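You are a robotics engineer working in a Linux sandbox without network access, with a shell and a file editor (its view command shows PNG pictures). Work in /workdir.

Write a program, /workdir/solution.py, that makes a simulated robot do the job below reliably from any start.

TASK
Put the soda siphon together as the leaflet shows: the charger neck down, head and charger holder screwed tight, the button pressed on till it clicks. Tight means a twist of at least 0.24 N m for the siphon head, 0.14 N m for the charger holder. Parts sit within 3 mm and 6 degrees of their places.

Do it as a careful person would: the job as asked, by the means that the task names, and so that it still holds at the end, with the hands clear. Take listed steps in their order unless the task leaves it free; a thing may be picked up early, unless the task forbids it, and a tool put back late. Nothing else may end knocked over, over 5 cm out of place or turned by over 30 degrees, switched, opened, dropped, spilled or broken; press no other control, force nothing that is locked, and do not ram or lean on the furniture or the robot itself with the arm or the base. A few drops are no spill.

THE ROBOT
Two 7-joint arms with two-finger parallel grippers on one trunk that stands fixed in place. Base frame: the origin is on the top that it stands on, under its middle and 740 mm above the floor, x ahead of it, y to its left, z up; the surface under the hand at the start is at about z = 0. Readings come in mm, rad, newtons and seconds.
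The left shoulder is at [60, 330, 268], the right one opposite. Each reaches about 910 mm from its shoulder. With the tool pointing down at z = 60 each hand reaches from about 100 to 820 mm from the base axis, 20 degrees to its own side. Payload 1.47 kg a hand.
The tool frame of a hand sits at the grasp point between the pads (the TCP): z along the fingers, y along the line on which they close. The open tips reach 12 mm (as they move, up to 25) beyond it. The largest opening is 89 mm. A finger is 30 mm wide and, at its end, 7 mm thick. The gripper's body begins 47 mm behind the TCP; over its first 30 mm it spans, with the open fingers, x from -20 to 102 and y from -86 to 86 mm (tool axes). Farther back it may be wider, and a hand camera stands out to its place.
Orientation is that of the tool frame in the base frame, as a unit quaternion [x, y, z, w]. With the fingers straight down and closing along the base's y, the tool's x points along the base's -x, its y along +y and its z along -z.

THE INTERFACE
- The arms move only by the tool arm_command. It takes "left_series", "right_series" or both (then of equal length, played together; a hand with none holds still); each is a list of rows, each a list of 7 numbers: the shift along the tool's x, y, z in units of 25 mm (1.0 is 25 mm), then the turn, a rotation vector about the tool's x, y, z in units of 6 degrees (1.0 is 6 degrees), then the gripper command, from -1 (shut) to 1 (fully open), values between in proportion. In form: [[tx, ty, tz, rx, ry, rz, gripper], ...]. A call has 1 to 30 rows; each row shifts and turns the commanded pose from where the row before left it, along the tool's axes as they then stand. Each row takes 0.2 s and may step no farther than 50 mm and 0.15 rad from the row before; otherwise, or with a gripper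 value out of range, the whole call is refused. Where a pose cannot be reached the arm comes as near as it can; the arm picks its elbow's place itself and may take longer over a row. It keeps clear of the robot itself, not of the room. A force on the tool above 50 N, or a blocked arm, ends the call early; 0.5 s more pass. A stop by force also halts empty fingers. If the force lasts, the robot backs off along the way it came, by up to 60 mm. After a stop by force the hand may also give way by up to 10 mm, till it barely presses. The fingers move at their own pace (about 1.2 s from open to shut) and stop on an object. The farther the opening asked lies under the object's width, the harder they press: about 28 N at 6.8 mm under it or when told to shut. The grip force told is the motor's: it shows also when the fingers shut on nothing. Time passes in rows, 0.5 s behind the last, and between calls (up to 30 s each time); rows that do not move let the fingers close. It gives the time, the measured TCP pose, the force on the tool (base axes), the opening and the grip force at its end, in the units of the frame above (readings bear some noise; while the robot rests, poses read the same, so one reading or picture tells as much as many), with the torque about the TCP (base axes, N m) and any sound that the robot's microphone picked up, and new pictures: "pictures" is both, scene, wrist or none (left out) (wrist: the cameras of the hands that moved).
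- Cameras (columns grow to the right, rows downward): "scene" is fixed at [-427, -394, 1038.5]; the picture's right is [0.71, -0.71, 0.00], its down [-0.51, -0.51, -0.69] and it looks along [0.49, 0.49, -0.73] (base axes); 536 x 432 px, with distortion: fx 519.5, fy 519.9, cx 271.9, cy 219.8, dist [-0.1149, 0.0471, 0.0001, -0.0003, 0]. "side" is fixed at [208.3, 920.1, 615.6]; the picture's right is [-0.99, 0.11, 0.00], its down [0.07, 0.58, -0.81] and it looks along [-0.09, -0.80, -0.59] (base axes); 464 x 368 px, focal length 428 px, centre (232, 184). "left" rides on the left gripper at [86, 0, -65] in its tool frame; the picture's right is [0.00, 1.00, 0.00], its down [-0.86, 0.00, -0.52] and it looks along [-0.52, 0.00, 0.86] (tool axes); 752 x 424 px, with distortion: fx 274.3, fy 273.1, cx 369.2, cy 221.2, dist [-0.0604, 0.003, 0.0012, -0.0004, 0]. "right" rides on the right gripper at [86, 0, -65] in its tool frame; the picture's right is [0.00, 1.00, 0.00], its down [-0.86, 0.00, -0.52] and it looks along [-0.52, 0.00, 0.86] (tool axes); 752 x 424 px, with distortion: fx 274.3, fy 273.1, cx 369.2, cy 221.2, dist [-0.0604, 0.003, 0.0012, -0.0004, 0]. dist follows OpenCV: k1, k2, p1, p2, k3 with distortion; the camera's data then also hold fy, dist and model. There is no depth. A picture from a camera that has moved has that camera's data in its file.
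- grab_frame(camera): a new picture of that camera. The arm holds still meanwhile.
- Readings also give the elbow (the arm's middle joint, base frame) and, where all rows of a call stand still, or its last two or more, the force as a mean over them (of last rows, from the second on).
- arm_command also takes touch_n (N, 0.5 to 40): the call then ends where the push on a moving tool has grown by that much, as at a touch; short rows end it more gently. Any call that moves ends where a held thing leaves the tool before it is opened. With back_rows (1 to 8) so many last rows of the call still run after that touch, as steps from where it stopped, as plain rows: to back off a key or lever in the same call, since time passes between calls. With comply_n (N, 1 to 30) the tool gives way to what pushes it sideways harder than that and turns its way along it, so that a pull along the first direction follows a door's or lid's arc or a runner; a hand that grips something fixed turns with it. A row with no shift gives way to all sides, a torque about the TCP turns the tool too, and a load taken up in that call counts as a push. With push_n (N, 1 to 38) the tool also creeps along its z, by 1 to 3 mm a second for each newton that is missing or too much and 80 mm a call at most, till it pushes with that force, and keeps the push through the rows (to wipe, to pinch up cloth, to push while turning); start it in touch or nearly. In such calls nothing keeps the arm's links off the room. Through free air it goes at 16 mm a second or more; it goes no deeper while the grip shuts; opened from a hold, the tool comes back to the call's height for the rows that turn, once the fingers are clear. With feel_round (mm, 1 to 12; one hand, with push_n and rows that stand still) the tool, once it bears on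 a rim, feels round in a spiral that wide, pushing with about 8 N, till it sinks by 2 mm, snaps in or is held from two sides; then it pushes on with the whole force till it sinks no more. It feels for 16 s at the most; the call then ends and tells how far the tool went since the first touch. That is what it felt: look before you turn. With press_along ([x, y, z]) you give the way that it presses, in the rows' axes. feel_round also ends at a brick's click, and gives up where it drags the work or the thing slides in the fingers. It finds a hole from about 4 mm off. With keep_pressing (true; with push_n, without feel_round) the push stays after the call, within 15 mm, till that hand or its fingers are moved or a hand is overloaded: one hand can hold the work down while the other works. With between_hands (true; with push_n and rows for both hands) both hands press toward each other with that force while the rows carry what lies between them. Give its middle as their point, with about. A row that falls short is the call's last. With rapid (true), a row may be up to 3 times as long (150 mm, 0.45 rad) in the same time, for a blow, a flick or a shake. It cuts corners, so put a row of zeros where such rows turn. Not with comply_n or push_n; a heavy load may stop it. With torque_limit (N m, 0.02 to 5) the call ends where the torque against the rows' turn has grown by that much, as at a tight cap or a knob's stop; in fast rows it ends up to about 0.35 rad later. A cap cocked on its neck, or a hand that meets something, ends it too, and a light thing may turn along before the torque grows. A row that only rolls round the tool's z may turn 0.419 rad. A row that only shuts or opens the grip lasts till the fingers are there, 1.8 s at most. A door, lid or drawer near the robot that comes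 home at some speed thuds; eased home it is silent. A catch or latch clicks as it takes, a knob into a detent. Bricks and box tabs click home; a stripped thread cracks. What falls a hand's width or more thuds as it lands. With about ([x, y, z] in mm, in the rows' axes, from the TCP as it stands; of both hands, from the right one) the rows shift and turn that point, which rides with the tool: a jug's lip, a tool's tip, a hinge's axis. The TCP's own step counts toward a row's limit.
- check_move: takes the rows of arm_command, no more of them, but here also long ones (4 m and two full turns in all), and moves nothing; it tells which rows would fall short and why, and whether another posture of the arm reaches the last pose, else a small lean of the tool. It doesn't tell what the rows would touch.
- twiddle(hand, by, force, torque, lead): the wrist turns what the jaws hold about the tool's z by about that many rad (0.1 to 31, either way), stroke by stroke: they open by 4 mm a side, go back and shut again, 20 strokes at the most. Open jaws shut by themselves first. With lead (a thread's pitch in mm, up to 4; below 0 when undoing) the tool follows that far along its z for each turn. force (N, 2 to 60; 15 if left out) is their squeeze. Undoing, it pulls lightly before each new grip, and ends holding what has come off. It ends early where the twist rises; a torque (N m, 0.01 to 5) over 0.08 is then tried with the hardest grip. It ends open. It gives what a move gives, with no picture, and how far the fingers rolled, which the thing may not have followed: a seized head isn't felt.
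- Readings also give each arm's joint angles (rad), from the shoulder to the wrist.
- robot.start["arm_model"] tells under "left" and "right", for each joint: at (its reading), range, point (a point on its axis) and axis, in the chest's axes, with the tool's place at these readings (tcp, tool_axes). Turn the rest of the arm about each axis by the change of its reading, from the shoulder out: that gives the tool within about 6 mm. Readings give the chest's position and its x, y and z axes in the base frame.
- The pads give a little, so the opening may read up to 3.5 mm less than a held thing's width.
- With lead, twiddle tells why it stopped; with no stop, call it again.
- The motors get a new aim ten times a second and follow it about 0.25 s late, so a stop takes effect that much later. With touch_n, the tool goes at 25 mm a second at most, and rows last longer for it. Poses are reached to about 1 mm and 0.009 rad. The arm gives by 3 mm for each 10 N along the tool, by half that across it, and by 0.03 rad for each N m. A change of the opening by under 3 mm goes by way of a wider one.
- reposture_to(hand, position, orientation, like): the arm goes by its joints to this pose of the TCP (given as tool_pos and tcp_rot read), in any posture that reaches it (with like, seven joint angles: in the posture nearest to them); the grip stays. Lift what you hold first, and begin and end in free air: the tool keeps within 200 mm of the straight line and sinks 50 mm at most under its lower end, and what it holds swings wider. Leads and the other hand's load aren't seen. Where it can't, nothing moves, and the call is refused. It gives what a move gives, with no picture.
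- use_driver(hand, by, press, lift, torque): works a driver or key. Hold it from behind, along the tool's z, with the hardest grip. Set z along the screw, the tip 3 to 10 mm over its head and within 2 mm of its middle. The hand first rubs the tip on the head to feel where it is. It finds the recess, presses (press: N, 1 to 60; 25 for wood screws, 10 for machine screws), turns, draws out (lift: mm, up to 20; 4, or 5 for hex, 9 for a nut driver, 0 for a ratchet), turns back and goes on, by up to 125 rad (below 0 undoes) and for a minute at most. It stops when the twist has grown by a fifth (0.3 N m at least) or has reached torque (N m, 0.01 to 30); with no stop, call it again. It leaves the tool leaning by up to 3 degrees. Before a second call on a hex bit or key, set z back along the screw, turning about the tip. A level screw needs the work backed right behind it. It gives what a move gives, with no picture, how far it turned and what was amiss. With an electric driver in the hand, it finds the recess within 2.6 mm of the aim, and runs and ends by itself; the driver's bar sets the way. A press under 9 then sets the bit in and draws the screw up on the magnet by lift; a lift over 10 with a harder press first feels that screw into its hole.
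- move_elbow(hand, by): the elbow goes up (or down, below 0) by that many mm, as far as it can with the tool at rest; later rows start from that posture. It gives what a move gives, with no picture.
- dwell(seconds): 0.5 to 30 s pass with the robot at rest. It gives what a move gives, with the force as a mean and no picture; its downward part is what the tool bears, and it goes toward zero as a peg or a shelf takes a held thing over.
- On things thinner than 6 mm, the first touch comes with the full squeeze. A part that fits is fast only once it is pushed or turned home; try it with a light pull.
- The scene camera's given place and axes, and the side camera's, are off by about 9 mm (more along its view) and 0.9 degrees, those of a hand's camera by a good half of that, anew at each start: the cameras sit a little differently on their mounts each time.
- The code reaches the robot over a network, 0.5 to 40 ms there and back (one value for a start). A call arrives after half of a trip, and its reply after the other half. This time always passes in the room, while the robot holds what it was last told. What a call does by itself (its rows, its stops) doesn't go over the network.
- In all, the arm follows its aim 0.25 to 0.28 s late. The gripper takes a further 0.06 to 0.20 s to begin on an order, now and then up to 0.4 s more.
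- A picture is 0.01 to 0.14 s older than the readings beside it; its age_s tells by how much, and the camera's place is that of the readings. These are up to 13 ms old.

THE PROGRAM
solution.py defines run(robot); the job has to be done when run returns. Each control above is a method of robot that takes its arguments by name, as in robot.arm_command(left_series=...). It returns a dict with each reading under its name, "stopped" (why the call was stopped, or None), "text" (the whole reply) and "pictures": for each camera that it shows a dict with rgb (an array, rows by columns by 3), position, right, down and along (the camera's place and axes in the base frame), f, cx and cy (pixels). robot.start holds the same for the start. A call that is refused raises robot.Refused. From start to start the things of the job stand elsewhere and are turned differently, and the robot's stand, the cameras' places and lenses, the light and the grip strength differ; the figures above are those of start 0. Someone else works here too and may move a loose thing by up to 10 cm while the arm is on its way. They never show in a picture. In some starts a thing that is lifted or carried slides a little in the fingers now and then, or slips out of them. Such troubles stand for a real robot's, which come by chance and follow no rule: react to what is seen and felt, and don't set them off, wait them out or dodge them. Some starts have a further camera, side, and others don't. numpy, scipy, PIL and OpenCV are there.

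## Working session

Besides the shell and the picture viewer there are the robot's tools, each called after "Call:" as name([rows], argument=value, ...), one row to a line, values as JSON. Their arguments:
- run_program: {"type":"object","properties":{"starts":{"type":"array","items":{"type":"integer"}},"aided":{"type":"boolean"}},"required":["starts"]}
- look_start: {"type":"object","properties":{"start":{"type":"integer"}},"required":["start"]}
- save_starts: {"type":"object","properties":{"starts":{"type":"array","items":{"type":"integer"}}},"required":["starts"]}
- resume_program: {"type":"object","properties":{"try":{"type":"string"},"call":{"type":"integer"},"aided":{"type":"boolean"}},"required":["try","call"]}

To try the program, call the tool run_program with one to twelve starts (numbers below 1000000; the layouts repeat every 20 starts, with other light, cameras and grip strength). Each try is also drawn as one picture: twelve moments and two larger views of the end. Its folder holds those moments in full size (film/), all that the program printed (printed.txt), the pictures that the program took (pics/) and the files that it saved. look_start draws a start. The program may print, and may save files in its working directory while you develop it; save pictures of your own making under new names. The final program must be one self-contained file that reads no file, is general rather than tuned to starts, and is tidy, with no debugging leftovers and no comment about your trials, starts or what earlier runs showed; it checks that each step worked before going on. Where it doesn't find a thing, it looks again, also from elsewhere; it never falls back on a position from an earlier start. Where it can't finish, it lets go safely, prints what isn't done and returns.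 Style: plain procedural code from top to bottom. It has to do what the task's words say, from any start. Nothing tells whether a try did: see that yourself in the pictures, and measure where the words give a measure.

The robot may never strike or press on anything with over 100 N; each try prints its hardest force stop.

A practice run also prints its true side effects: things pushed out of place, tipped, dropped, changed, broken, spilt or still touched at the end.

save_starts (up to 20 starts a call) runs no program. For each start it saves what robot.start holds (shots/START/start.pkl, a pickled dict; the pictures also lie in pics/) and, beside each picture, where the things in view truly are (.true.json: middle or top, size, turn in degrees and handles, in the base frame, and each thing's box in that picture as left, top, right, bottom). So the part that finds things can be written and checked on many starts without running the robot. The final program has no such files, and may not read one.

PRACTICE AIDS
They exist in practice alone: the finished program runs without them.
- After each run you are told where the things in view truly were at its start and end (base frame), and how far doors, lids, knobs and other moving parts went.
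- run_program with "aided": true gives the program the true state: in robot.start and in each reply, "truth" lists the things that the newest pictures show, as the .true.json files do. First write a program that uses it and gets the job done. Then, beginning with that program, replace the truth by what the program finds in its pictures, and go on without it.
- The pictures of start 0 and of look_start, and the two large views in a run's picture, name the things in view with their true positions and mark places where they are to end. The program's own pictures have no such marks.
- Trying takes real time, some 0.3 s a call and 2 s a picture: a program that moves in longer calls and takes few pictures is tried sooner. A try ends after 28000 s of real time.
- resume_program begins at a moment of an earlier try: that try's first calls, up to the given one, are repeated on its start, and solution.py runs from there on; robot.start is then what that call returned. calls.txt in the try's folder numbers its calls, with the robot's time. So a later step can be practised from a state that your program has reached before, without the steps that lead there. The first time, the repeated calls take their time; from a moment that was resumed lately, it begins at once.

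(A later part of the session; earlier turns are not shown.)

```bash
cd /workdir; cat dev/p9_job.py
```

```text
# ---------------------------------------------------------------- taking and placing

def holding(name):
    return next((hand for hand in HANDS if state['load'][hand] and state['load'][hand][0] == name), None)


def close_on(hand, name, width, within=2.5):
    """Shut the fingers, and check by their opening that they have the part."""
    wide = state['width'][hand]
    set_fingers(hand, 0.0)
    log('  shut on', name, opening_of(hand), state['now'][hand + '_gripper_force'], np.array(state['now'][hand + '_ft_force']))  #DEV
    if abs(opening_of(hand) - width) > within:
        set_fingers(hand, wide)
        raise Trouble(f'the fingers missed the {name}')


def draw_back(hand):
    """Lead a hand out the way it came in."""
    poses, state['way back'][hand] = state['way back'][hand], []
    for pose in reversed(poses):
        slide(hand, pose, 12.0)


def fetch(name):
    """Take a part, with a last look from close by, and lift it clear."""
    way = set_out(plan_fetching, name)
    hand, before = way['hand'], world[name]
    view, move = look_at(hand, name)
    upright = tilt_of(before[1]) < 0.1
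    if name in state['last seen'] and before[0][2] < 100:
        check_rest(name, view)
    if upright:
        move = world[name][0] - before[0], np.eye(3)
    path = [compose(move, pose) for pose in way['path']]
    state['way back'][hand] = path[:1]
    slide(hand, path[1], within=1.5)
    for k in range(2, len(path)):
        state['way back'][hand] = path[:k]
        if feel_toward(hand, path[k], 5.0) and np.linalg.norm(tool_of(hand)[0] - path[-1][0]) > 2:
            raise Trouble(f'the fingers touched something by the {name}')
    close_on(hand, name, way['part'], 2.5 if upright else 4.5)
    planned, real = [compose(invert(tool), world[name]) for tool in (path[-1], tool_of(hand))]
    state['load'][hand] = name, (real[0] * [1, 0, 1] + planned[0] * [0, 1, 0], real[1])
    state['misses'] = 0
    del world[name]
    draw_back(hand)


def load_pose(hand):
    return compose(tool_of(hand), state['load'][hand][1])


def carrying(hand, spot, height):
    """The tool's pose with the held part upright at a height over a spot, turned no more than needed."""
    return compose(standing(*spot[:2], height, yaw_of(load_pose(hand)[1])), invert(state['load'][hand][1]))


def heard(*sounds):
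    return any(sound in state['heard'] for sound in sounds)


def lower(hand, name):
    """Lower the held part till it bears on its seat. Where it lands on a rim, try again a little aside."""
    foot, touch = seat_of(name)
    goes_over = {'gasket': 'riser tube', 'head': 'gasket'}.get(name)
    entry = compose(world['bottle'], stack[goes_over])[0] if goes_over else foot
    first = state['dice'].uniform(0, 2 * math.pi)
    for k, radius in enumerate((0.0, 1.3, 1.5, 1.8, 2.3, 2.8)):
        aside = radius * heading(first + 2.4 * k)
        slide(hand, carrying(hand, entry + aside, touch + 5), within=0.5)
        state['heard'] = ''
        if not (feel_toward(hand, carrying(hand, foot + 0.5 * aside, foot[2] - 1.5), 3.0, 2.0 if name == 'button' else 3.5)
                or feel_toward(hand, shifted(tool_of(hand), -6 * UP), 2.0, 1.0)):
            raise Trouble(f'there is nothing under the {name}')
        short = load_pose(hand)[0][2] - foot[2]
        log('  lowered', name, 'short %.1f' % short, 'aside', (load_pose(hand)[0] - foot)[:2], np.array(state['now'][hand + '_ft_force']), state['heard'])  #DEV
        if press_on(hand) if name == 'button' else name == 'bottle' or short < SEAT[name][2]:
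            return
        slide(hand, shifted(tool_of(hand), UP * (touch + 5 - load_pose(hand)[0][2])), 10.0)
    state['misses'] += 1
    raise Trouble(f'the {name} does not go in')


def press_on(hand):
    """Press the button down, gently enough not to tip the bottle. Returns whether it clicked."""
    if not heard('snap', 'click') and load_pose(hand)[0][2] < SEAT['button'][1] - 3:
        feel_toward(hand, shifted(tool_of(hand), -5 * UP), 7.0, 1.0)
    return heard('snap', 'click')


def let_go(hand):
    """Open the fingers; returns the pose that the part had."""
    pose = load_pose(hand)
    state['last seen'][state['load'][hand][0]], state['load'][hand] = pose[0], None
    set_fingers(hand, min(opening_of(hand) + PLAY, WIDEST))
    return pose


def lay_down(hand):
    """Put the held part down on a free spot."""
    way = set_out(plan_laying, hand)
    state['way back'][hand] = way['path'][:1]
    slide(hand, way['path'][1])
    feel_toward(hand, shifted(way['path'][2], -UP), 2.0, 2.0)
    let_go(hand)
    draw_back(hand)


def move_bottle(hand):
    """Stand the held bottle on its site."""
    way = set_out(plan_placing, 'bottle', hand, state['load'][hand][1])
    measure_load(take_view(hand))
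    state['way back'][hand] = way['path'][1:2]
    slide(hand, way['path'][1])
    lower(hand, 'bottle')
    place, rot = let_go(hand)
    world['bottle'], state['site'] = standing(*place[:2], 0.0, yaw_of(rot)), None
    state['way back'][hand] = [shifted(tool_of(hand), 60 * UP)]
    draw_back(hand)


def put_on(hand):
    """Put the held part on its seat, let go, and see that it sits there."""
    name = state['load'][hand][0]
    way = set_out(plan_placing, name, hand, state['load'][hand][1])
    before = world['bottle'][0]
    measure_load(look_at(hand, 'bottle')[0])
    if not fit_to_seat(name, state['load'][hand][1], opening_of(hand)):
        raise Trouble(f'the {name} sits badly in the fingers')
    path = [shifted(pose, world['bottle'][0] - before) for pose in way['path']]
    state['way back'][hand] = path[:2]
    slide(hand, path[1])
    lower(hand, name)
    rot = let_go(hand)[1]
    if name == 'head':
        world['bottle'] = standing(*world['bottle'][0], yaw_of(rot))
    stack[name] = standing(*SEAT[name][0])
    draw_back(hand)
    confirm(name, look_at(hand, 'bottle')[0])
    if name == 'button' and heard('pop'):
        world[name] = compose(world['bottle'], stack.pop(name))
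        raise Trouble('the button came off again')
    print(f'The {name} is in place.')


# ---------------------------------------------------------------- checking the siphon

def look_down_on_bottle():
    """Two pictures of the siphon from above."""
    way = set_out(plan_looking)
    first = look_at(way['hand'], 'bottle')[0]
    slide(way['hand'], way['path'][1])
    return [first, take_view(way['hand'])]


def measure_seated(name, views):
    """Where a part's foot is in the bottle's frame, if it shows at or over its seat; otherwise None."""
    noted = stack.pop(name)
    doubts = level_doubts(1.0) + [[0, 0, 3.0, 0, 0, 0]]
    pose, match = fit_widely(name, views, compose(world['bottle'], noted), doubts, [2.0, 2.0, 4.0])
    log_fit('seated', name, pose, match)  #DEV
    stack[name] = noted
    return compose(invert(world['bottle']), pose)[0] if match > 0.3 else None


def is_seated(name, foot):
    """Whether a part with its foot here sits on its seat, or on its thread."""
    lowest, highest = THREAD.get(name, SEAT[name][0][2:])[0], SEAT[name][0][2]
    return foot is not None and np.linalg.norm((foot - SEAT[name][0])[:2]) < 4 and lowest - 6 < foot[2] < highest + 4


def confirm(name, view=None):
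    """See that a part sits on its seat, if need be with a second look. One that does not is taken off the stack."""
    foot = view and measure_seated(name, [view])
    if not is_seated(name, foot):
        foot = measure_seated(name, look_down_on_bottle())
    if not is_seated(name, foot):
        rot = stack.pop(name)[1]
        if foot is not None:
            world[name] = compose(world['bottle'], (foot, rot))
        raise Trouble(f'the {name} is not on its seat')
    if name in ('riser tube', 'gasket'):
        stack[name] = standing(*foot[:2], SEAT[name][0][2])
    return foot


def recover(name):
    """Find a thing that has gone. A part that was lost over the bottle may have fallen into place."""
    spot = state['last seen'][name]
    if name != 'bottle' and spot[2] > 20 and np.linalg.norm((spot - seat_of(name)[0])[:2]) < 20:
        for hand in HANDS:
            park(hand)
        state['last seen'][name], stack[name] = spot * [1, 1, 0], standing(*SEAT[name][0])
        confirm(name)
    else:
        search(name)
    if name == 'bottle' and 'head' not in stack:
        choose_site()


# ---------------------------------------------------------------- screwing

def grip_for_turning(hand, name, yaw, higher=5.0):
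    slide(hand, turning_pose(name, yaw, stack[name][0][2] + higher), 10.0, within=1.2)
    close_on(hand, name, GRASP[name][1])


def turn(hand, name, angle, step, **options):
    """Roll the gripped part on by an angle, or till the twist rises. Returns how far it went, and whether it was stopped."""
    before = yaw_of(tool_of(hand)[1])
    stopped = play(hand, roll_rows(hand, angle, step) + still_rows(hand, 3 * (step < 0.05)), **options)
    place, rot = tool_of(hand)
    if opening_of(hand) < GRASP[name][1] - 6 or np.linalg.norm((place - world['bottle'][0])[:2]) > 8:
        raise Trouble(f'the fingers lost the {name}')
    world['bottle'] = place * [1, 1, 0], world['bottle'][1]
    turned = (before - yaw_of(rot) + 0.3) % (2 * math.pi) - 0.3
    log('  turned %.2f of %.2f' % (turned, angle), 'z %.1f' % place[2], np.array(state['now'][hand + '_ft_force']), 'T', state['now'][hand + '_wrist_torque'][2])  #DEV
    return turned, bool(stopped)


def ease_off(hand, name):
    """Take the push off, then open the fingers."""
    push = max(state['now'][hand + '_ft_force'][2], 0.0)
    play(hand, [[0.0, 0.0, -0.4 * push / 25, 0.0, 0.0, 0.0, -1.0]])
    set_fingers(hand, GRASP[name][1] + PLAY - 4)


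def roll_back(hand, name, yaw, angle):
    """Roll the open fingers back, clear of what is under them."""
    slide(hand, turning_pose(name, yaw - angle, stack[name][0][2] + 5), within=2.0)
    if play(hand, roll_rows(hand, -angle, 0.35)):
        raise Trouble(f'the {hand} hand was stopped on its way')


def look_from_above(hand, name, yaw, rolls=LOOKING_ROLLS):
    """Rise off a part that is being turned, and find anew where the siphon stands, where its spout points and how high the part is."""
    height, views = stack[name][0][2] + 60, []
    slide(hand, turning_pose(name, yaw, height))
    set_fingers(hand, GRASP[name][1] + PLAY + 16)
    for roll in rolls[::-1]:
        slide(hand, turning_pose(name, yaw - roll, height))
        views.append(take_view(hand))
    pose, match = fit_standing('bottle', views, world['bottle'][0], 3.0)
    log_fit('above', 'bottle', pose, match)  #DEV
    if match < SHOWS:
        state['last seen']['bottle'] = world.pop('bottle')[0]
        raise Trouble('the bottle is not where it was')
    world['bottle'] = pose
    foot = measure_seated(name, views)
    if not is_seated(name, foot):
        confirm(name)
        raise Trouble(f'the {name} did not show well')
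    stack[name] = standing(0, 0, np.clip(foot[2], THREAD[name][0], SEAT[name][0][2]))
    set_fingers(hand, GRASP[name][1] + PLAY - 4)


def run_down(hand, name, yaw, stroke):
    """Screw a part down, stroke by stroke, till it sits. A light push keeps the bottle from turning along."""
    seat = THREAD[name][0]
    to_go = (stack[name][0][2] - seat) / PITCH * 2 * math.pi
    for _ in range(round(1.5 * to_go / stroke) + 3):
        grip_for_turning(hand, name, yaw)
        play(hand, still_rows(hand, 3), push_n=11)
        turned, stopped = turn(hand, name, stroke, 0.25, push_n=11, torque_limit=0.11)
        to_go -= 0.9 * turned
        stack[name] = standing(0, 0, seat + max(to_go, 0) * PITCH / (2 * math.pi))
        ease_off(hand, name)
        roll_back(hand, name, yaw, turned)
        if to_go < (5 if stopped else -5):
            return


def spin_spout_from(hand, name, yaw, side, stroke):
    """Turn the whole siphon on the table till a hand that comes from a side has room under the spout."""
    for _ in range(3):
        past = (side - yaw_of(world['bottle'][1])) % (2 * math.pi)
        if SPOUT_ROOM < past < 2 * math.pi - SPOUT_ROOM - 0.7:
            return
        grip_for_turning(hand, name, yaw)
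        turned = turn(hand, name, min((2.4 - past) % (2 * math.pi), stroke), 0.2)[0]
        ease_off(hand, name)
        roll_back(hand, name, yaw, turned)
        look_from_above(hand, name, yaw)


def hold_bottle(hand, beside):
    way = set_out(plan_hold, hand, beside, yaw_of(world['bottle'][1]))
    state['way back'][hand] = way['path'][:1]
    slide(hand, way['path'][1], within=1.5)
    state['way back'][hand] = way['path'][:2]
    if feel_toward(hand, way['path'][2], 6.0, 5.0):
        raise Trouble('the fingers touched something by the bottle')
    close_on(hand, 'bottle', 59.5)


def tighten(hand, name, push):
    """Turn the part on in small steps till the wrist reads the twist that it is to have. Returns the twist that it bore."""
    wanted, twists = THREAD[name][2], []
    play(hand, still_rows(hand, 5), push_n=push)
    for _ in range(24):
        step = 0.0 if twists and twists[-1] > wanted - 0.02 else 0.05
        turn(hand, name, step, 0.025, push_n=push)
        twists.append(abs(state['now'][hand + '_wrist_torque'][2]))
        if len(twists) > 2 and np.mean(twists[-3:]) > wanted - 0.03:
            break
    return max(np.convolve(twists, np.ones(3) / 3))


def screw_tight(name):
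    """Screw a part down and tighten it, with the other hand on the bottle or else pressing it hard on the table."""
    way = set_out(plan_screwing, name)
    hand, helper, yaw = way['hand'], other_hand(way['hand']), yaw_of(-way['path'][0][1])
    state['way back'][hand] = way['path'][:1]
    look_from_above(hand, name, yaw)
    for _ in range(3):
        run_down(hand, name, yaw, way['stroke'])
        look_from_above(hand, name, yaw)
        if stack[name][0][2] < THREAD[name][0] + 2.5:
            break
    else:
        raise Trouble(f'the {name} does not screw down')
    stack[name] = standing(0, 0, THREAD[name][0])
    if way['hold']:
        spin_spout_from(hand, name, yaw, yaw_of(way['hold']['path'][-1][1]), way['stroke'])
        hold_bottle(helper, way['postures'][2])
        look_from_above(hand, name, yaw, (0.0,))
    grip_for_turning(hand, name, yaw, 0.0)
    twist = tighten(hand, name, {'head': 25, 'holder': 6}[name] if way['hold'] else {'head': 36, 'holder': 20}[name])
    ease_off(hand, name)
    slide(hand, shifted(tool_of(hand), 45 * UP))
    set_fingers(helper, WIDEST)
    draw_back(helper)
    look_from_above(hand, name, yaw)
    state['way back'][hand] = []
    if twist < THREAD[name][3]:
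        raise Trouble(f'the {name} did not come tight')
    stack[name] = standing(0, 0, THREAD[name][0])
    state['tight'].append(name)
    print(f'The {name} is screwed on with {twist:.2f} N m.')


# ---------------------------------------------------------------- the job

def is_done(name):
    return name in stack and (name not in THREAD or name in state['tight'])


def can_be_seated(hand):
    """Whether it is worth taking the held part to its seat as it sits in the fingers."""
    name, grip = state['load'][hand]
    return state['misses'] < 3 and fit_to_seat(name, grip, opening_of(hand)) and (state['tried'] or plan_placing(name, hand, grip))


def do_next_step(name):
    """Do what is due next for a part, or first for the bottle if that is not standing where it should."""
    if holding('bottle') or 'bottle' not in world or tilt_of(world['bottle'][1]) > 0.1 or state['site'] is not None:
        name = 'bottle'
    hand = holding(name)
    if name in stack:
        screw_tight(name)
    elif not hand:
        (fetch if name in world else recover)(name)
    elif can_be_seated(hand):
        (move_bottle if name == 'bottle' else put_on)(hand)
    else:
        lay_down(hand)


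def get_clear():
    """After a trouble: open the empty hands and lead both out the way they came in."""
    for hand in HANDS:
        try:
            if state['load'][hand] is None and state['width'][hand] == 0:
                push = np.clip(state['now'][hand + '_ft_force'][2], 0, 40)
                if push > 3:
                    play(hand, rows_to(hand, shifted(tool_of(hand), 0.4 * push * UP), 20.0))
                set_fingers(hand, min(max(opening_of(hand), 26) + PLAY, WIDEST))
            draw_back(hand)
        except Trouble as trouble:
            print(f'While drawing back, {trouble}.')


def assemble(name):
    """Work on a part, step by step and through troubles, till it is done."""
    troubles = []
    for _ in range(50):
        if is_done(name):
            return
        try:
            do_next_step(name)
            state['tried'].clear()
        except Trouble as trouble:
            print(f'Trouble: {trouble}.')
            log('^')  #DEV
            get_clear()
            troubles.append(str(trouble))
            if troubles.count(troubles[-1]) > 8:
                raise Stuck(f'time after time {trouble}') from trouble
    raise Stuck(f'too much went wrong with the {name}')


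def check_button():
    """See that the button is still on after the turning, and press it on again if not."""
    try:
        confirm('button')
    except Trouble as trouble:
        print(f'Trouble: {trouble}.')
        assemble('button')


def finish():
    """Put down what is still held, and draw both arms up."""
    for hand in HANDS:
        try:
            if state['load'][hand]:
                lay_down(hand)
            park(hand)
        except Trouble as trouble:
            print(f'At the end, {trouble}.')


def run(robot):
    for known in (state, world, stack):
        known.clear()
    state.update({'robot': robot, 'now': robot.start, 'dice': np.random.default_rng(0), 'mount': {}, 'heard': '',
                  'width': dict.fromkeys(HANDS, WIDEST), 'load': dict.fromkeys(HANDS), 'last seen': {}, 'tried': [], 'tight': [], 'misses': 0,
                  'trail': {hand: [] for hand in HANDS}, 'way back': {hand: [] for hand in HANDS}})
    views = [make_view(name, picture) for name, picture in robot.start['pictures'].items()]
    [keep_view(view, robot.start) for view in views]  #DEV
    try:
        take_stock(views)
        choose_site()
        for name in ORDER:
            assemble(name)
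        check_button()
        print('The siphon is assembled.')
    except Stuck as reason:
        print(f'Stopped, because {reason}. Not done: ' + ', '.join(name for name in ORDER if not is_done(name)) + '.')
    finish()
```

```bash
cd /workdir; for s in 38 28 30 20 37 24; do echo "=== $s"; grep -n -E "DROPPED|Trouble|rest|Stopped|in place|screwed|assembled|While|At the end" runs/030_start$s/printed.txt | cut -c1-220 | head -70; done
```

```text
=== 38
17:[123] DROPPED level tube [301.12 236.1    0.  ] h 111 [([327.0, 264.0, 15.0], 81)]
18:Trouble: test drop.
23:[174]   rest level tube 35.384212932537345 35.384212932537345 1.42 1.42
27:Trouble: the level tube left the fingers.
32:[247]   rest level tube 31.661436631777605 31.661436631777605 1.42 1.42
40:[339]   rest level tube 42.57768587626767 42.57768587626767 1.42 1.42
49:The level tube is in place.
54:[391] DROPPED riser tube [ 537.1  -305.67    0.  ] h 87 [([486.0, -402.0, 9.0], 86)]
55:Trouble: test drop.
61:[433]   rest riser tube 59.57984493581041 39.61221438328218 1.5 1.4999999999999998
73:The riser tube is in place.
77:[505] DROPPED gasket [191.79 146.39   0.  ] h 71 [([96.0, 107.0, 4.0], 180)]
78:Trouble: test drop.
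83:[564]   rest gasket 68.24605426398767 19.39644568704977 0.0 1.5707963267948963
92:The gasket is in place.
96:Trouble: the head left the fingers.
101:[677]   rest head 107.34238133623153 25.044115369324864 1.5707963267948963 1.5707963267948963
103:[701] DROPPED head [ 410.56 -325.35    0.  ] h 74 [([384.0, -181.0, 18.0], 90)]
104:Trouble: test drop.
109:[860]   rest head 115.15863047198465 31.302713444489715 1.5707963267948963 1.5707963267948963
118:The head is in place.
200:Trouble: the head does not screw down.
283:Trouble: the head does not screw down.
366:Trouble: the head does not screw down.
448:Trouble: the head does not screw down.
531:Trouble: the head does not screw down.
613:Trouble: the head does not screw down.
670:Trouble: the right hand fell short.
672:Trouble: the arms found no way there.
674:Trouble: the arms found no way there.
676:Trouble: the arms found no way there.
678:Trouble: the arms found no way there.
680:Trouble: the arms found no way there.
682:Trouble: the arms found no way there.
684:Trouble: the arms found no way there.
686:Trouble: the arms found no way there.
688:Trouble: the arms found no way there.
690:Stopped, because time after time the arms found no way there. Not done: head, button, charger, holder.
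=== 28
16:[118] DROPPED level tube [462.5 237.5   0. ] h 68 [([489.0, 266.0, 21.0], 180)]
17:Trouble: test drop.
22:[195]   rest level tube 55.10876034371274 55.10876034371274 3.141592653589793 3.141592653589793
29:[283]   rest level tube 43.681837695317554 43.681837695317554 1.42 1.42
38:The level tube is in place.
43:[340] DROPPED riser tube [422.5 157.5   0. ] h 74 [([328.0, 103.0, 9.0], 86)]
44:Trouble: test drop.
50:[400]   rest riser tube 63.992107803537245 39.665743083981035 1.5 1.5
62:The riser tube is in place.
66:[490] DROPPED gasket [322.5  97.5   0. ] h 74 [([269.0, 154.0, 4.0], 0)]
67:Trouble: test drop.
72:[544]   rest gasket 62.356525116028386 21.452154573701137 0.0 1.5707963267948963
81:The gasket is in place.
86:[612] DROPPED head [402.5 177.5   0. ] h 78 [([260.0, 72.0, 18.0], 90)]
87:Trouble: test drop.
92:[694]   rest head 74.16385656658038 74.16385656658038 1.5707963267948963 1.5707963267948963
101:The head is in place.
135:The head is screwed on with 0.41 N m.
140:[948] DROPPED button [ 262.5 -302.5    0. ] h 118 [([276.0, -335.0, 8.0], 180)]
141:Trouble: test drop.
146:[1030]   rest button 31.34301301373325 27.04841176491505 3.141592653589793 0.0
152:[1102]   rest button 22.345601413468735 29.439369552448692 0.0 1.5707963267948963
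153:Trouble: the button does not lie as it seemed to.
157:[1120]   rest button 24.824614411096125 25.849868796408266 1.5707963267948963 1.5707963267948963
174:Trouble: the button does not go in.
191:Trouble: the button does not go in.
196:Trouble: the button sits badly in the fingers.
203:[1293]   rest button 26.04486329439513 29.902624711817744 0.0 1.5707963267948963
204:Trouble: the button does not lie as it seemed to.
208:[1309]   rest button 26.5800523918615 26.60200839590451 1.5707963267948963 1.5707963267948963
225:Trouble: the button does not go in.
230:Trouble: the button sits badly in the fingers.
236:[1429]   rest button 20.68001878505507 29.708919999298672 0.0 1.5707963267948963
237:Trouble: the button does not lie as it seemed to.
241:[1447]   rest button 26.038384042909033 26.81056231326416 1.5707963267948963 1.5707963267948963
258:Trouble: the button does not go in.
275:Trouble: the button does not go in.
280:Trouble: the button sits badly in the fingers.
286:[1605]   rest button 24.010317514486676 29.92377824188269 0.0 1.5707963267948963
287:Trouble: the button does not lie as it seemed to.
291:[1622]   rest button 25.981296421191544 27.087975430600977 1.5707963267948963 1.5707963267948963
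308:Trouble: the button does not go in.
325:Trouble: the button does not go in.
330:Trouble: the button sits badly in the fingers.
336:[1784]   rest button 24.256297427866926 29.558270581657506 0.0 1.5707963267948963
337:Trouble: the button does not lie as it seemed to.
341:[1801]   rest button 25.634617443702865 26.347633595285178 1.5707963267948963 1.5707963267948963
358:Trouble: the button does not go in.
363:Trouble: the button sits badly in the fingers.
369:[1923]   rest button 24.03791443079968 30.12180442281672 0.0 1.5707963267948963
370:Trouble: the button does not lie as it seemed to.
374:[1936]   rest button 24.33062244583706 25.7483288770605 1.5707963267948963 1.5707963267948963
391:Trouble: the button does not go in.
393:Stopped, because time after time the button does not go in. Not done: button, charger, holder.
=== 30
16:[112] DROPPED level tube [ 434.54 -341.31    0.  ] h 82 [([407.0, -396.0, 21.0], 180)]
17:Trouble: test drop.
22:[189]   rest level tube 55.95161546326604 55.95161546326604 3.141592653589793 3.141592653589793
26:Trouble: the level tube left the fingers.
32:[276]   rest level tube 42.94059895975231 42.94059895975231 1.42 1.42
41:The level tube is in place.
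46:[339] DROPPED riser tube [420.47 338.84   0.  ] h 114 [([407.0, 213.0, 9.0], 86)]
47:Trouble: test drop.
54:[393]   rest riser tube 55.475608321620214 31.647422632419897 1.5 1.4999999999999998
63:The riser tube is in place.
67:[465] DROPPED gasket [256.99 -59.74   0.  ] h 90 [([273.0, -53.0, 4.0], 180)]
68:Trouble: test drop.
73:[518]   rest gasket 66.97852114250021 20.58300828332377 0.0 1.5707963267948963
82:The gasket is in place.
86:[566] DROPPED head [ 314.89 -300.26    0.  ] h 91 [([432.0, -161.0, 18.0], 90)]
87:Trouble: test drop.
92:[651]   rest head 117.33894710861895 19.926563967526775 1.5707963267948963 1.5707963267948963
101:The head is in place.
183:Trouble: the head does not screw down.
257:Trouble: the head does not screw down.
340:Trouble: the head does not screw down.
414:Trouble: the head does not screw down.
491:Trouble: the head does not screw down.
571:Trouble: the head does not screw down.
607:The head is screwed on with 0.38 N m.
612:[2721] DROPPED button [520.29 317.97   0.  ] h 95 [([533.0, 329.0, 8.0], 0)]
613:Trouble: test drop.
618:[2764]   rest button 30.362747902705255 27.725547411719695 0.0 3.141592653589793
628:The button is in place.
632:[2830] DROPPED charger [ 356.64 -100.62    0.  ] h 93 [([398.0, -113.0, 9.0], 90)]
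633:Trouble: test drop.
638:[2882]   rest charger 57.68666058574185 37.935984675839784 1.5707963267948963 1.5707963267948963
647:The charger is in place.
652:Trouble: the holder left the fingers.
657:[2969]   rest holder 76.94161283117997 76.94161283117997 0.0 0.0
659:Trouble: the holder left the fingers.
664:[3030]   rest holder 75.34749660986873 75.34749660986873 0.0 0.0
666:[3049] DROPPED holder [ 434.71 -321.31    0.  ] h 66 [([431.0, -380.0, 18.0], 90)]
667:Trouble: test drop.
672:[3098]   rest holder 59.6910256641155 40.640379584111166 1.5707963267948963 1.5707963267948963
676:Trouble: the holder left the fingers.
682:[3160]   rest holder 49.54909770077386 22.27861637273 0.0 3.141592653589793
686:Trouble: the holder left the fingers.
691:[3225]   rest holder 64.85288768847845 41.60654791735857 1.5707963267948963 1.5707963267948963
702:The holder is in place.
731:The holder is screwed on with 0.23 N m.
735:The siphon is assembled.
=== 20
17:[118] DROPPED level tube [ 422.5 -242.5    0. ] h 100 [([488.0, -319.0, 15.0], 81)]
18:Trouble: test drop.
23:[171]   rest level tube 48.28886638419986 48.28886638419986 1.42 1.42
30:Trouble: the level tube left the fingers.
35:[256]   rest level tube 53.19116305843473 53.19116305843473 1.42 1.42
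44:The level tube is in place.
49:[309] DROPPED riser tube [302.5 -82.5   0. ] h 91 [([276.0, 8.0, 9.0], 86)]
50:Trouble: test drop.
56:[364]   rest riser tube 60.47862935334792 38.94712728827767 1.4999999999999998 1.5
65:[452]   rest riser tube 40.41098765893716 40.41098765893716 1.5 1.5
74:The riser tube is in place.
79:[514] DROPPED gasket [362.5 397.5   0. ] h 111 [([274.0, 359.0, 4.0], 180)]
80:Trouble: test drop.
85:[559]   rest gasket 53.26268683176291 21.52848082142385 0.0 1.5707963267948963
96:The gasket is in place.
100:[614] DROPPED head [302.5 -82.5   0. ] h 95 [([303.0, -153.0, 18.0], 90)]
101:Trouble: test drop.
106:[692]   rest head 125.93694258862914 23.728617858540233 1.5707963267948963 1.5707963267948963
115:The head is in place.
144:The head is screwed on with 0.38 N m.
149:[942] DROPPED button [ 542.5 -222.5    0. ] h 104 [([358.0, -357.0, 9.0], 86)]
150:Trouble: test drop.
155:[987]   rest button 13.613039068320235 26.466992426018074 0.0 1.5707963267948963
156:Trouble: the button does not lie as it seemed to.
160:[1003]   rest button 30.247570752255964 34.06063795335699 1.5707963267948963 1.5707963267948963
161:Trouble: the button does not lie as it seemed to.
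165:[1017]   rest button 29.746764160367775 28.652835390028642 1.5707963267948963 0.0
182:Trouble: the button does not go in.
199:Trouble: the button does not go in.
201:Trouble: the arms found no way there.
218:Trouble: the button does not go in.
222:Trouble: the button left the fingers.
228:Trouble: the button is not where it was.
233:[1282]   rest button 6.433928034729816 6.27283310103181 2.9400399457076216 1.5707963267948963
239:Trouble: the button is not where it was.
244:[1414]   rest button 4.62419468282636 9.776553207701012 1.5707963267948963 1.5707963267948963
245:Trouble: the button does not lie as it seemed to.
249:Trouble: the button is not where it was.
254:[1473]   rest button 7.313900812728912 10.218378205164756 1.5707963267948963 1.5707963267948963
255:Trouble: the button does not lie as it seemed to.
259:Trouble: the button is not where it was.
264:Trouble: the button is not where it was.
269:[1594]   rest button 5.25443097948595 10.519445084180052 1.5707963267948963 1.5707963267948963
270:Trouble: the button does not lie as it seemed to.
274:Trouble: the button is not where it was.
279:[1652]   rest button 7.850272133125917 10.12311834033289 1.5707963267948963 1.5707963267948963
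280:Trouble: the button does not lie as it seemed to.
284:Trouble: the button is not where it was.
289:[1720]   rest button 5.626235719194297 11.210895394980026 1.5707963267948963 1.5707963267948963
290:Trouble: the button does not lie as it seemed to.
294:Trouble: the button is not where it was.
299:[1779]   rest button 10.270779364107687 12.549141232631138 0.0 1.5707963267948963
300:Trouble: the button does not lie as it seemed to.
304:[1785]   rest button 11.27560565938953 12.775711598598392 1.5707963267948963 1.5707963267948963
306:Trouble: the fingers touched something by the button.
310:[1795]   rest button 11.045484389785303 12.718793965495935 1.5707963267948963 1.5707963267948963
312:Trouble: the fingers touched something by the button.
316:[1808]   rest button 11.006792999932319 12.380894264086734 1.5707963267948963 1.5707963267948963
318:Trouble: the fingers touched something by the button.
322:[1829]   rest button 11.67407871199542 13.449763961807133 1.5707963267948963 1.5707963267948963
324:Trouble: the fingers touched something by the button.
328:[1849]   rest button 8.281405359591641 8.321360405625382 1.5707963267948963 1.5707963267948963
330:Trouble: the fingers touched something by the button.
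334:[1869]   rest button 11.185021125197673 13.519824808280703 1.5707963267948963 1.5707963267948963
335:Trouble: the button does not lie as it seemed to.
337:Stopped, because time after time the button does not lie as it seemed to. Not done: button, charger, holder.
=== 37
17:[123] DROPPED level tube [ 213.52 -115.64    0.  ] h 113 [([270.0, -286.0, 15.0], 81)]
18:Trouble: test drop.
23:[189]   rest level tube 29.68799577424099 11.991417706758757 1.42 1.42
32:The level tube is in place.
37:[242] DROPPED riser tube [252.64 -15.3    0.  ] h 101 [([226.0, -46.0, 9.0], 86)]
38:Trouble: test drop.
44:[291]   rest riser tube 38.247968798777926 38.247968798777926 1.4999999999999998 1.4999999999999998
56:The riser tube is in place.
60:[370] DROPPED gasket [ 216.14 -415.63    0.  ] h 91 [([163.0, -455.0, 4.0], 180)]
61:Trouble: test drop.
67:[412]   rest gasket 66.42590941618892 26.563488709889445 0.0 1.5707963267948963
76:The gasket is in place.
80:Trouble: the fingers missed the head.
84:Trouble: the head is not where it was.
89:[523]   rest head 128.1169460287762 128.1169460287762 1.4901161193847656e-08 1.4901161193847656e-08
92:[544] DROPPED head [ 296.31 -434.93    0.  ] h 65 [([-87.0, -649.0, -722.0], 90)]
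93:Trouble: test drop.
97:Trouble: the arms found no way there.
100:Trouble: the arms found no way there.
103:Trouble: the arms found no way there.
106:Trouble: the arms found no way there.
108:Stopped, because the head is nowhere to be seen. Not done: head, button, charger, holder.
=== 24
16:[111] DROPPED level tube [ 589.07 -177.37    0.  ] h 70 [([605.0, -92.0, 15.0], 81)]
17:Trouble: test drop.
22:[168]   rest level tube 46.41026384013362 46.41026384013362 1.42 1.42
29:[253]   rest level tube 39.44912864454725 39.44912864454725 1.42 1.42
38:The level tube is in place.
43:[311] DROPPED riser tube [ 529.07 -177.89    0.  ] h 128 [([436.0, -74.0, 9.0], 86)]
44:Trouble: test drop.
50:[365]   rest riser tube 48.0888803141727 31.763341212483336 1.4999999999999998 1.4999999999999998
58:[442]   rest riser tube 56.896448756236225 35.2076228707333 1.5 1.5
70:The riser tube is in place.
75:[516] DROPPED gasket [ 148.39 -101.21    0.  ] h 126 [([249.0, -821.0, -736.0], 180)]
76:Trouble: test drop.
79:Trouble: the arms found no way there.
82:Trouble: the arms found no way there.
85:Trouble: the arms found no way there.
88:Trouble: the arms found no way there.
92:Trouble: the arms found no way there.
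97:Trouble: the arms found no way there.
100:Trouble: the arms found no way there.
103:Trouble: the arms found no way there.
106:Trouble: the arms found no way there.
108:Stopped, because time after time the arms found no way there. Not done: gasket, head, button, charger, holder.
```

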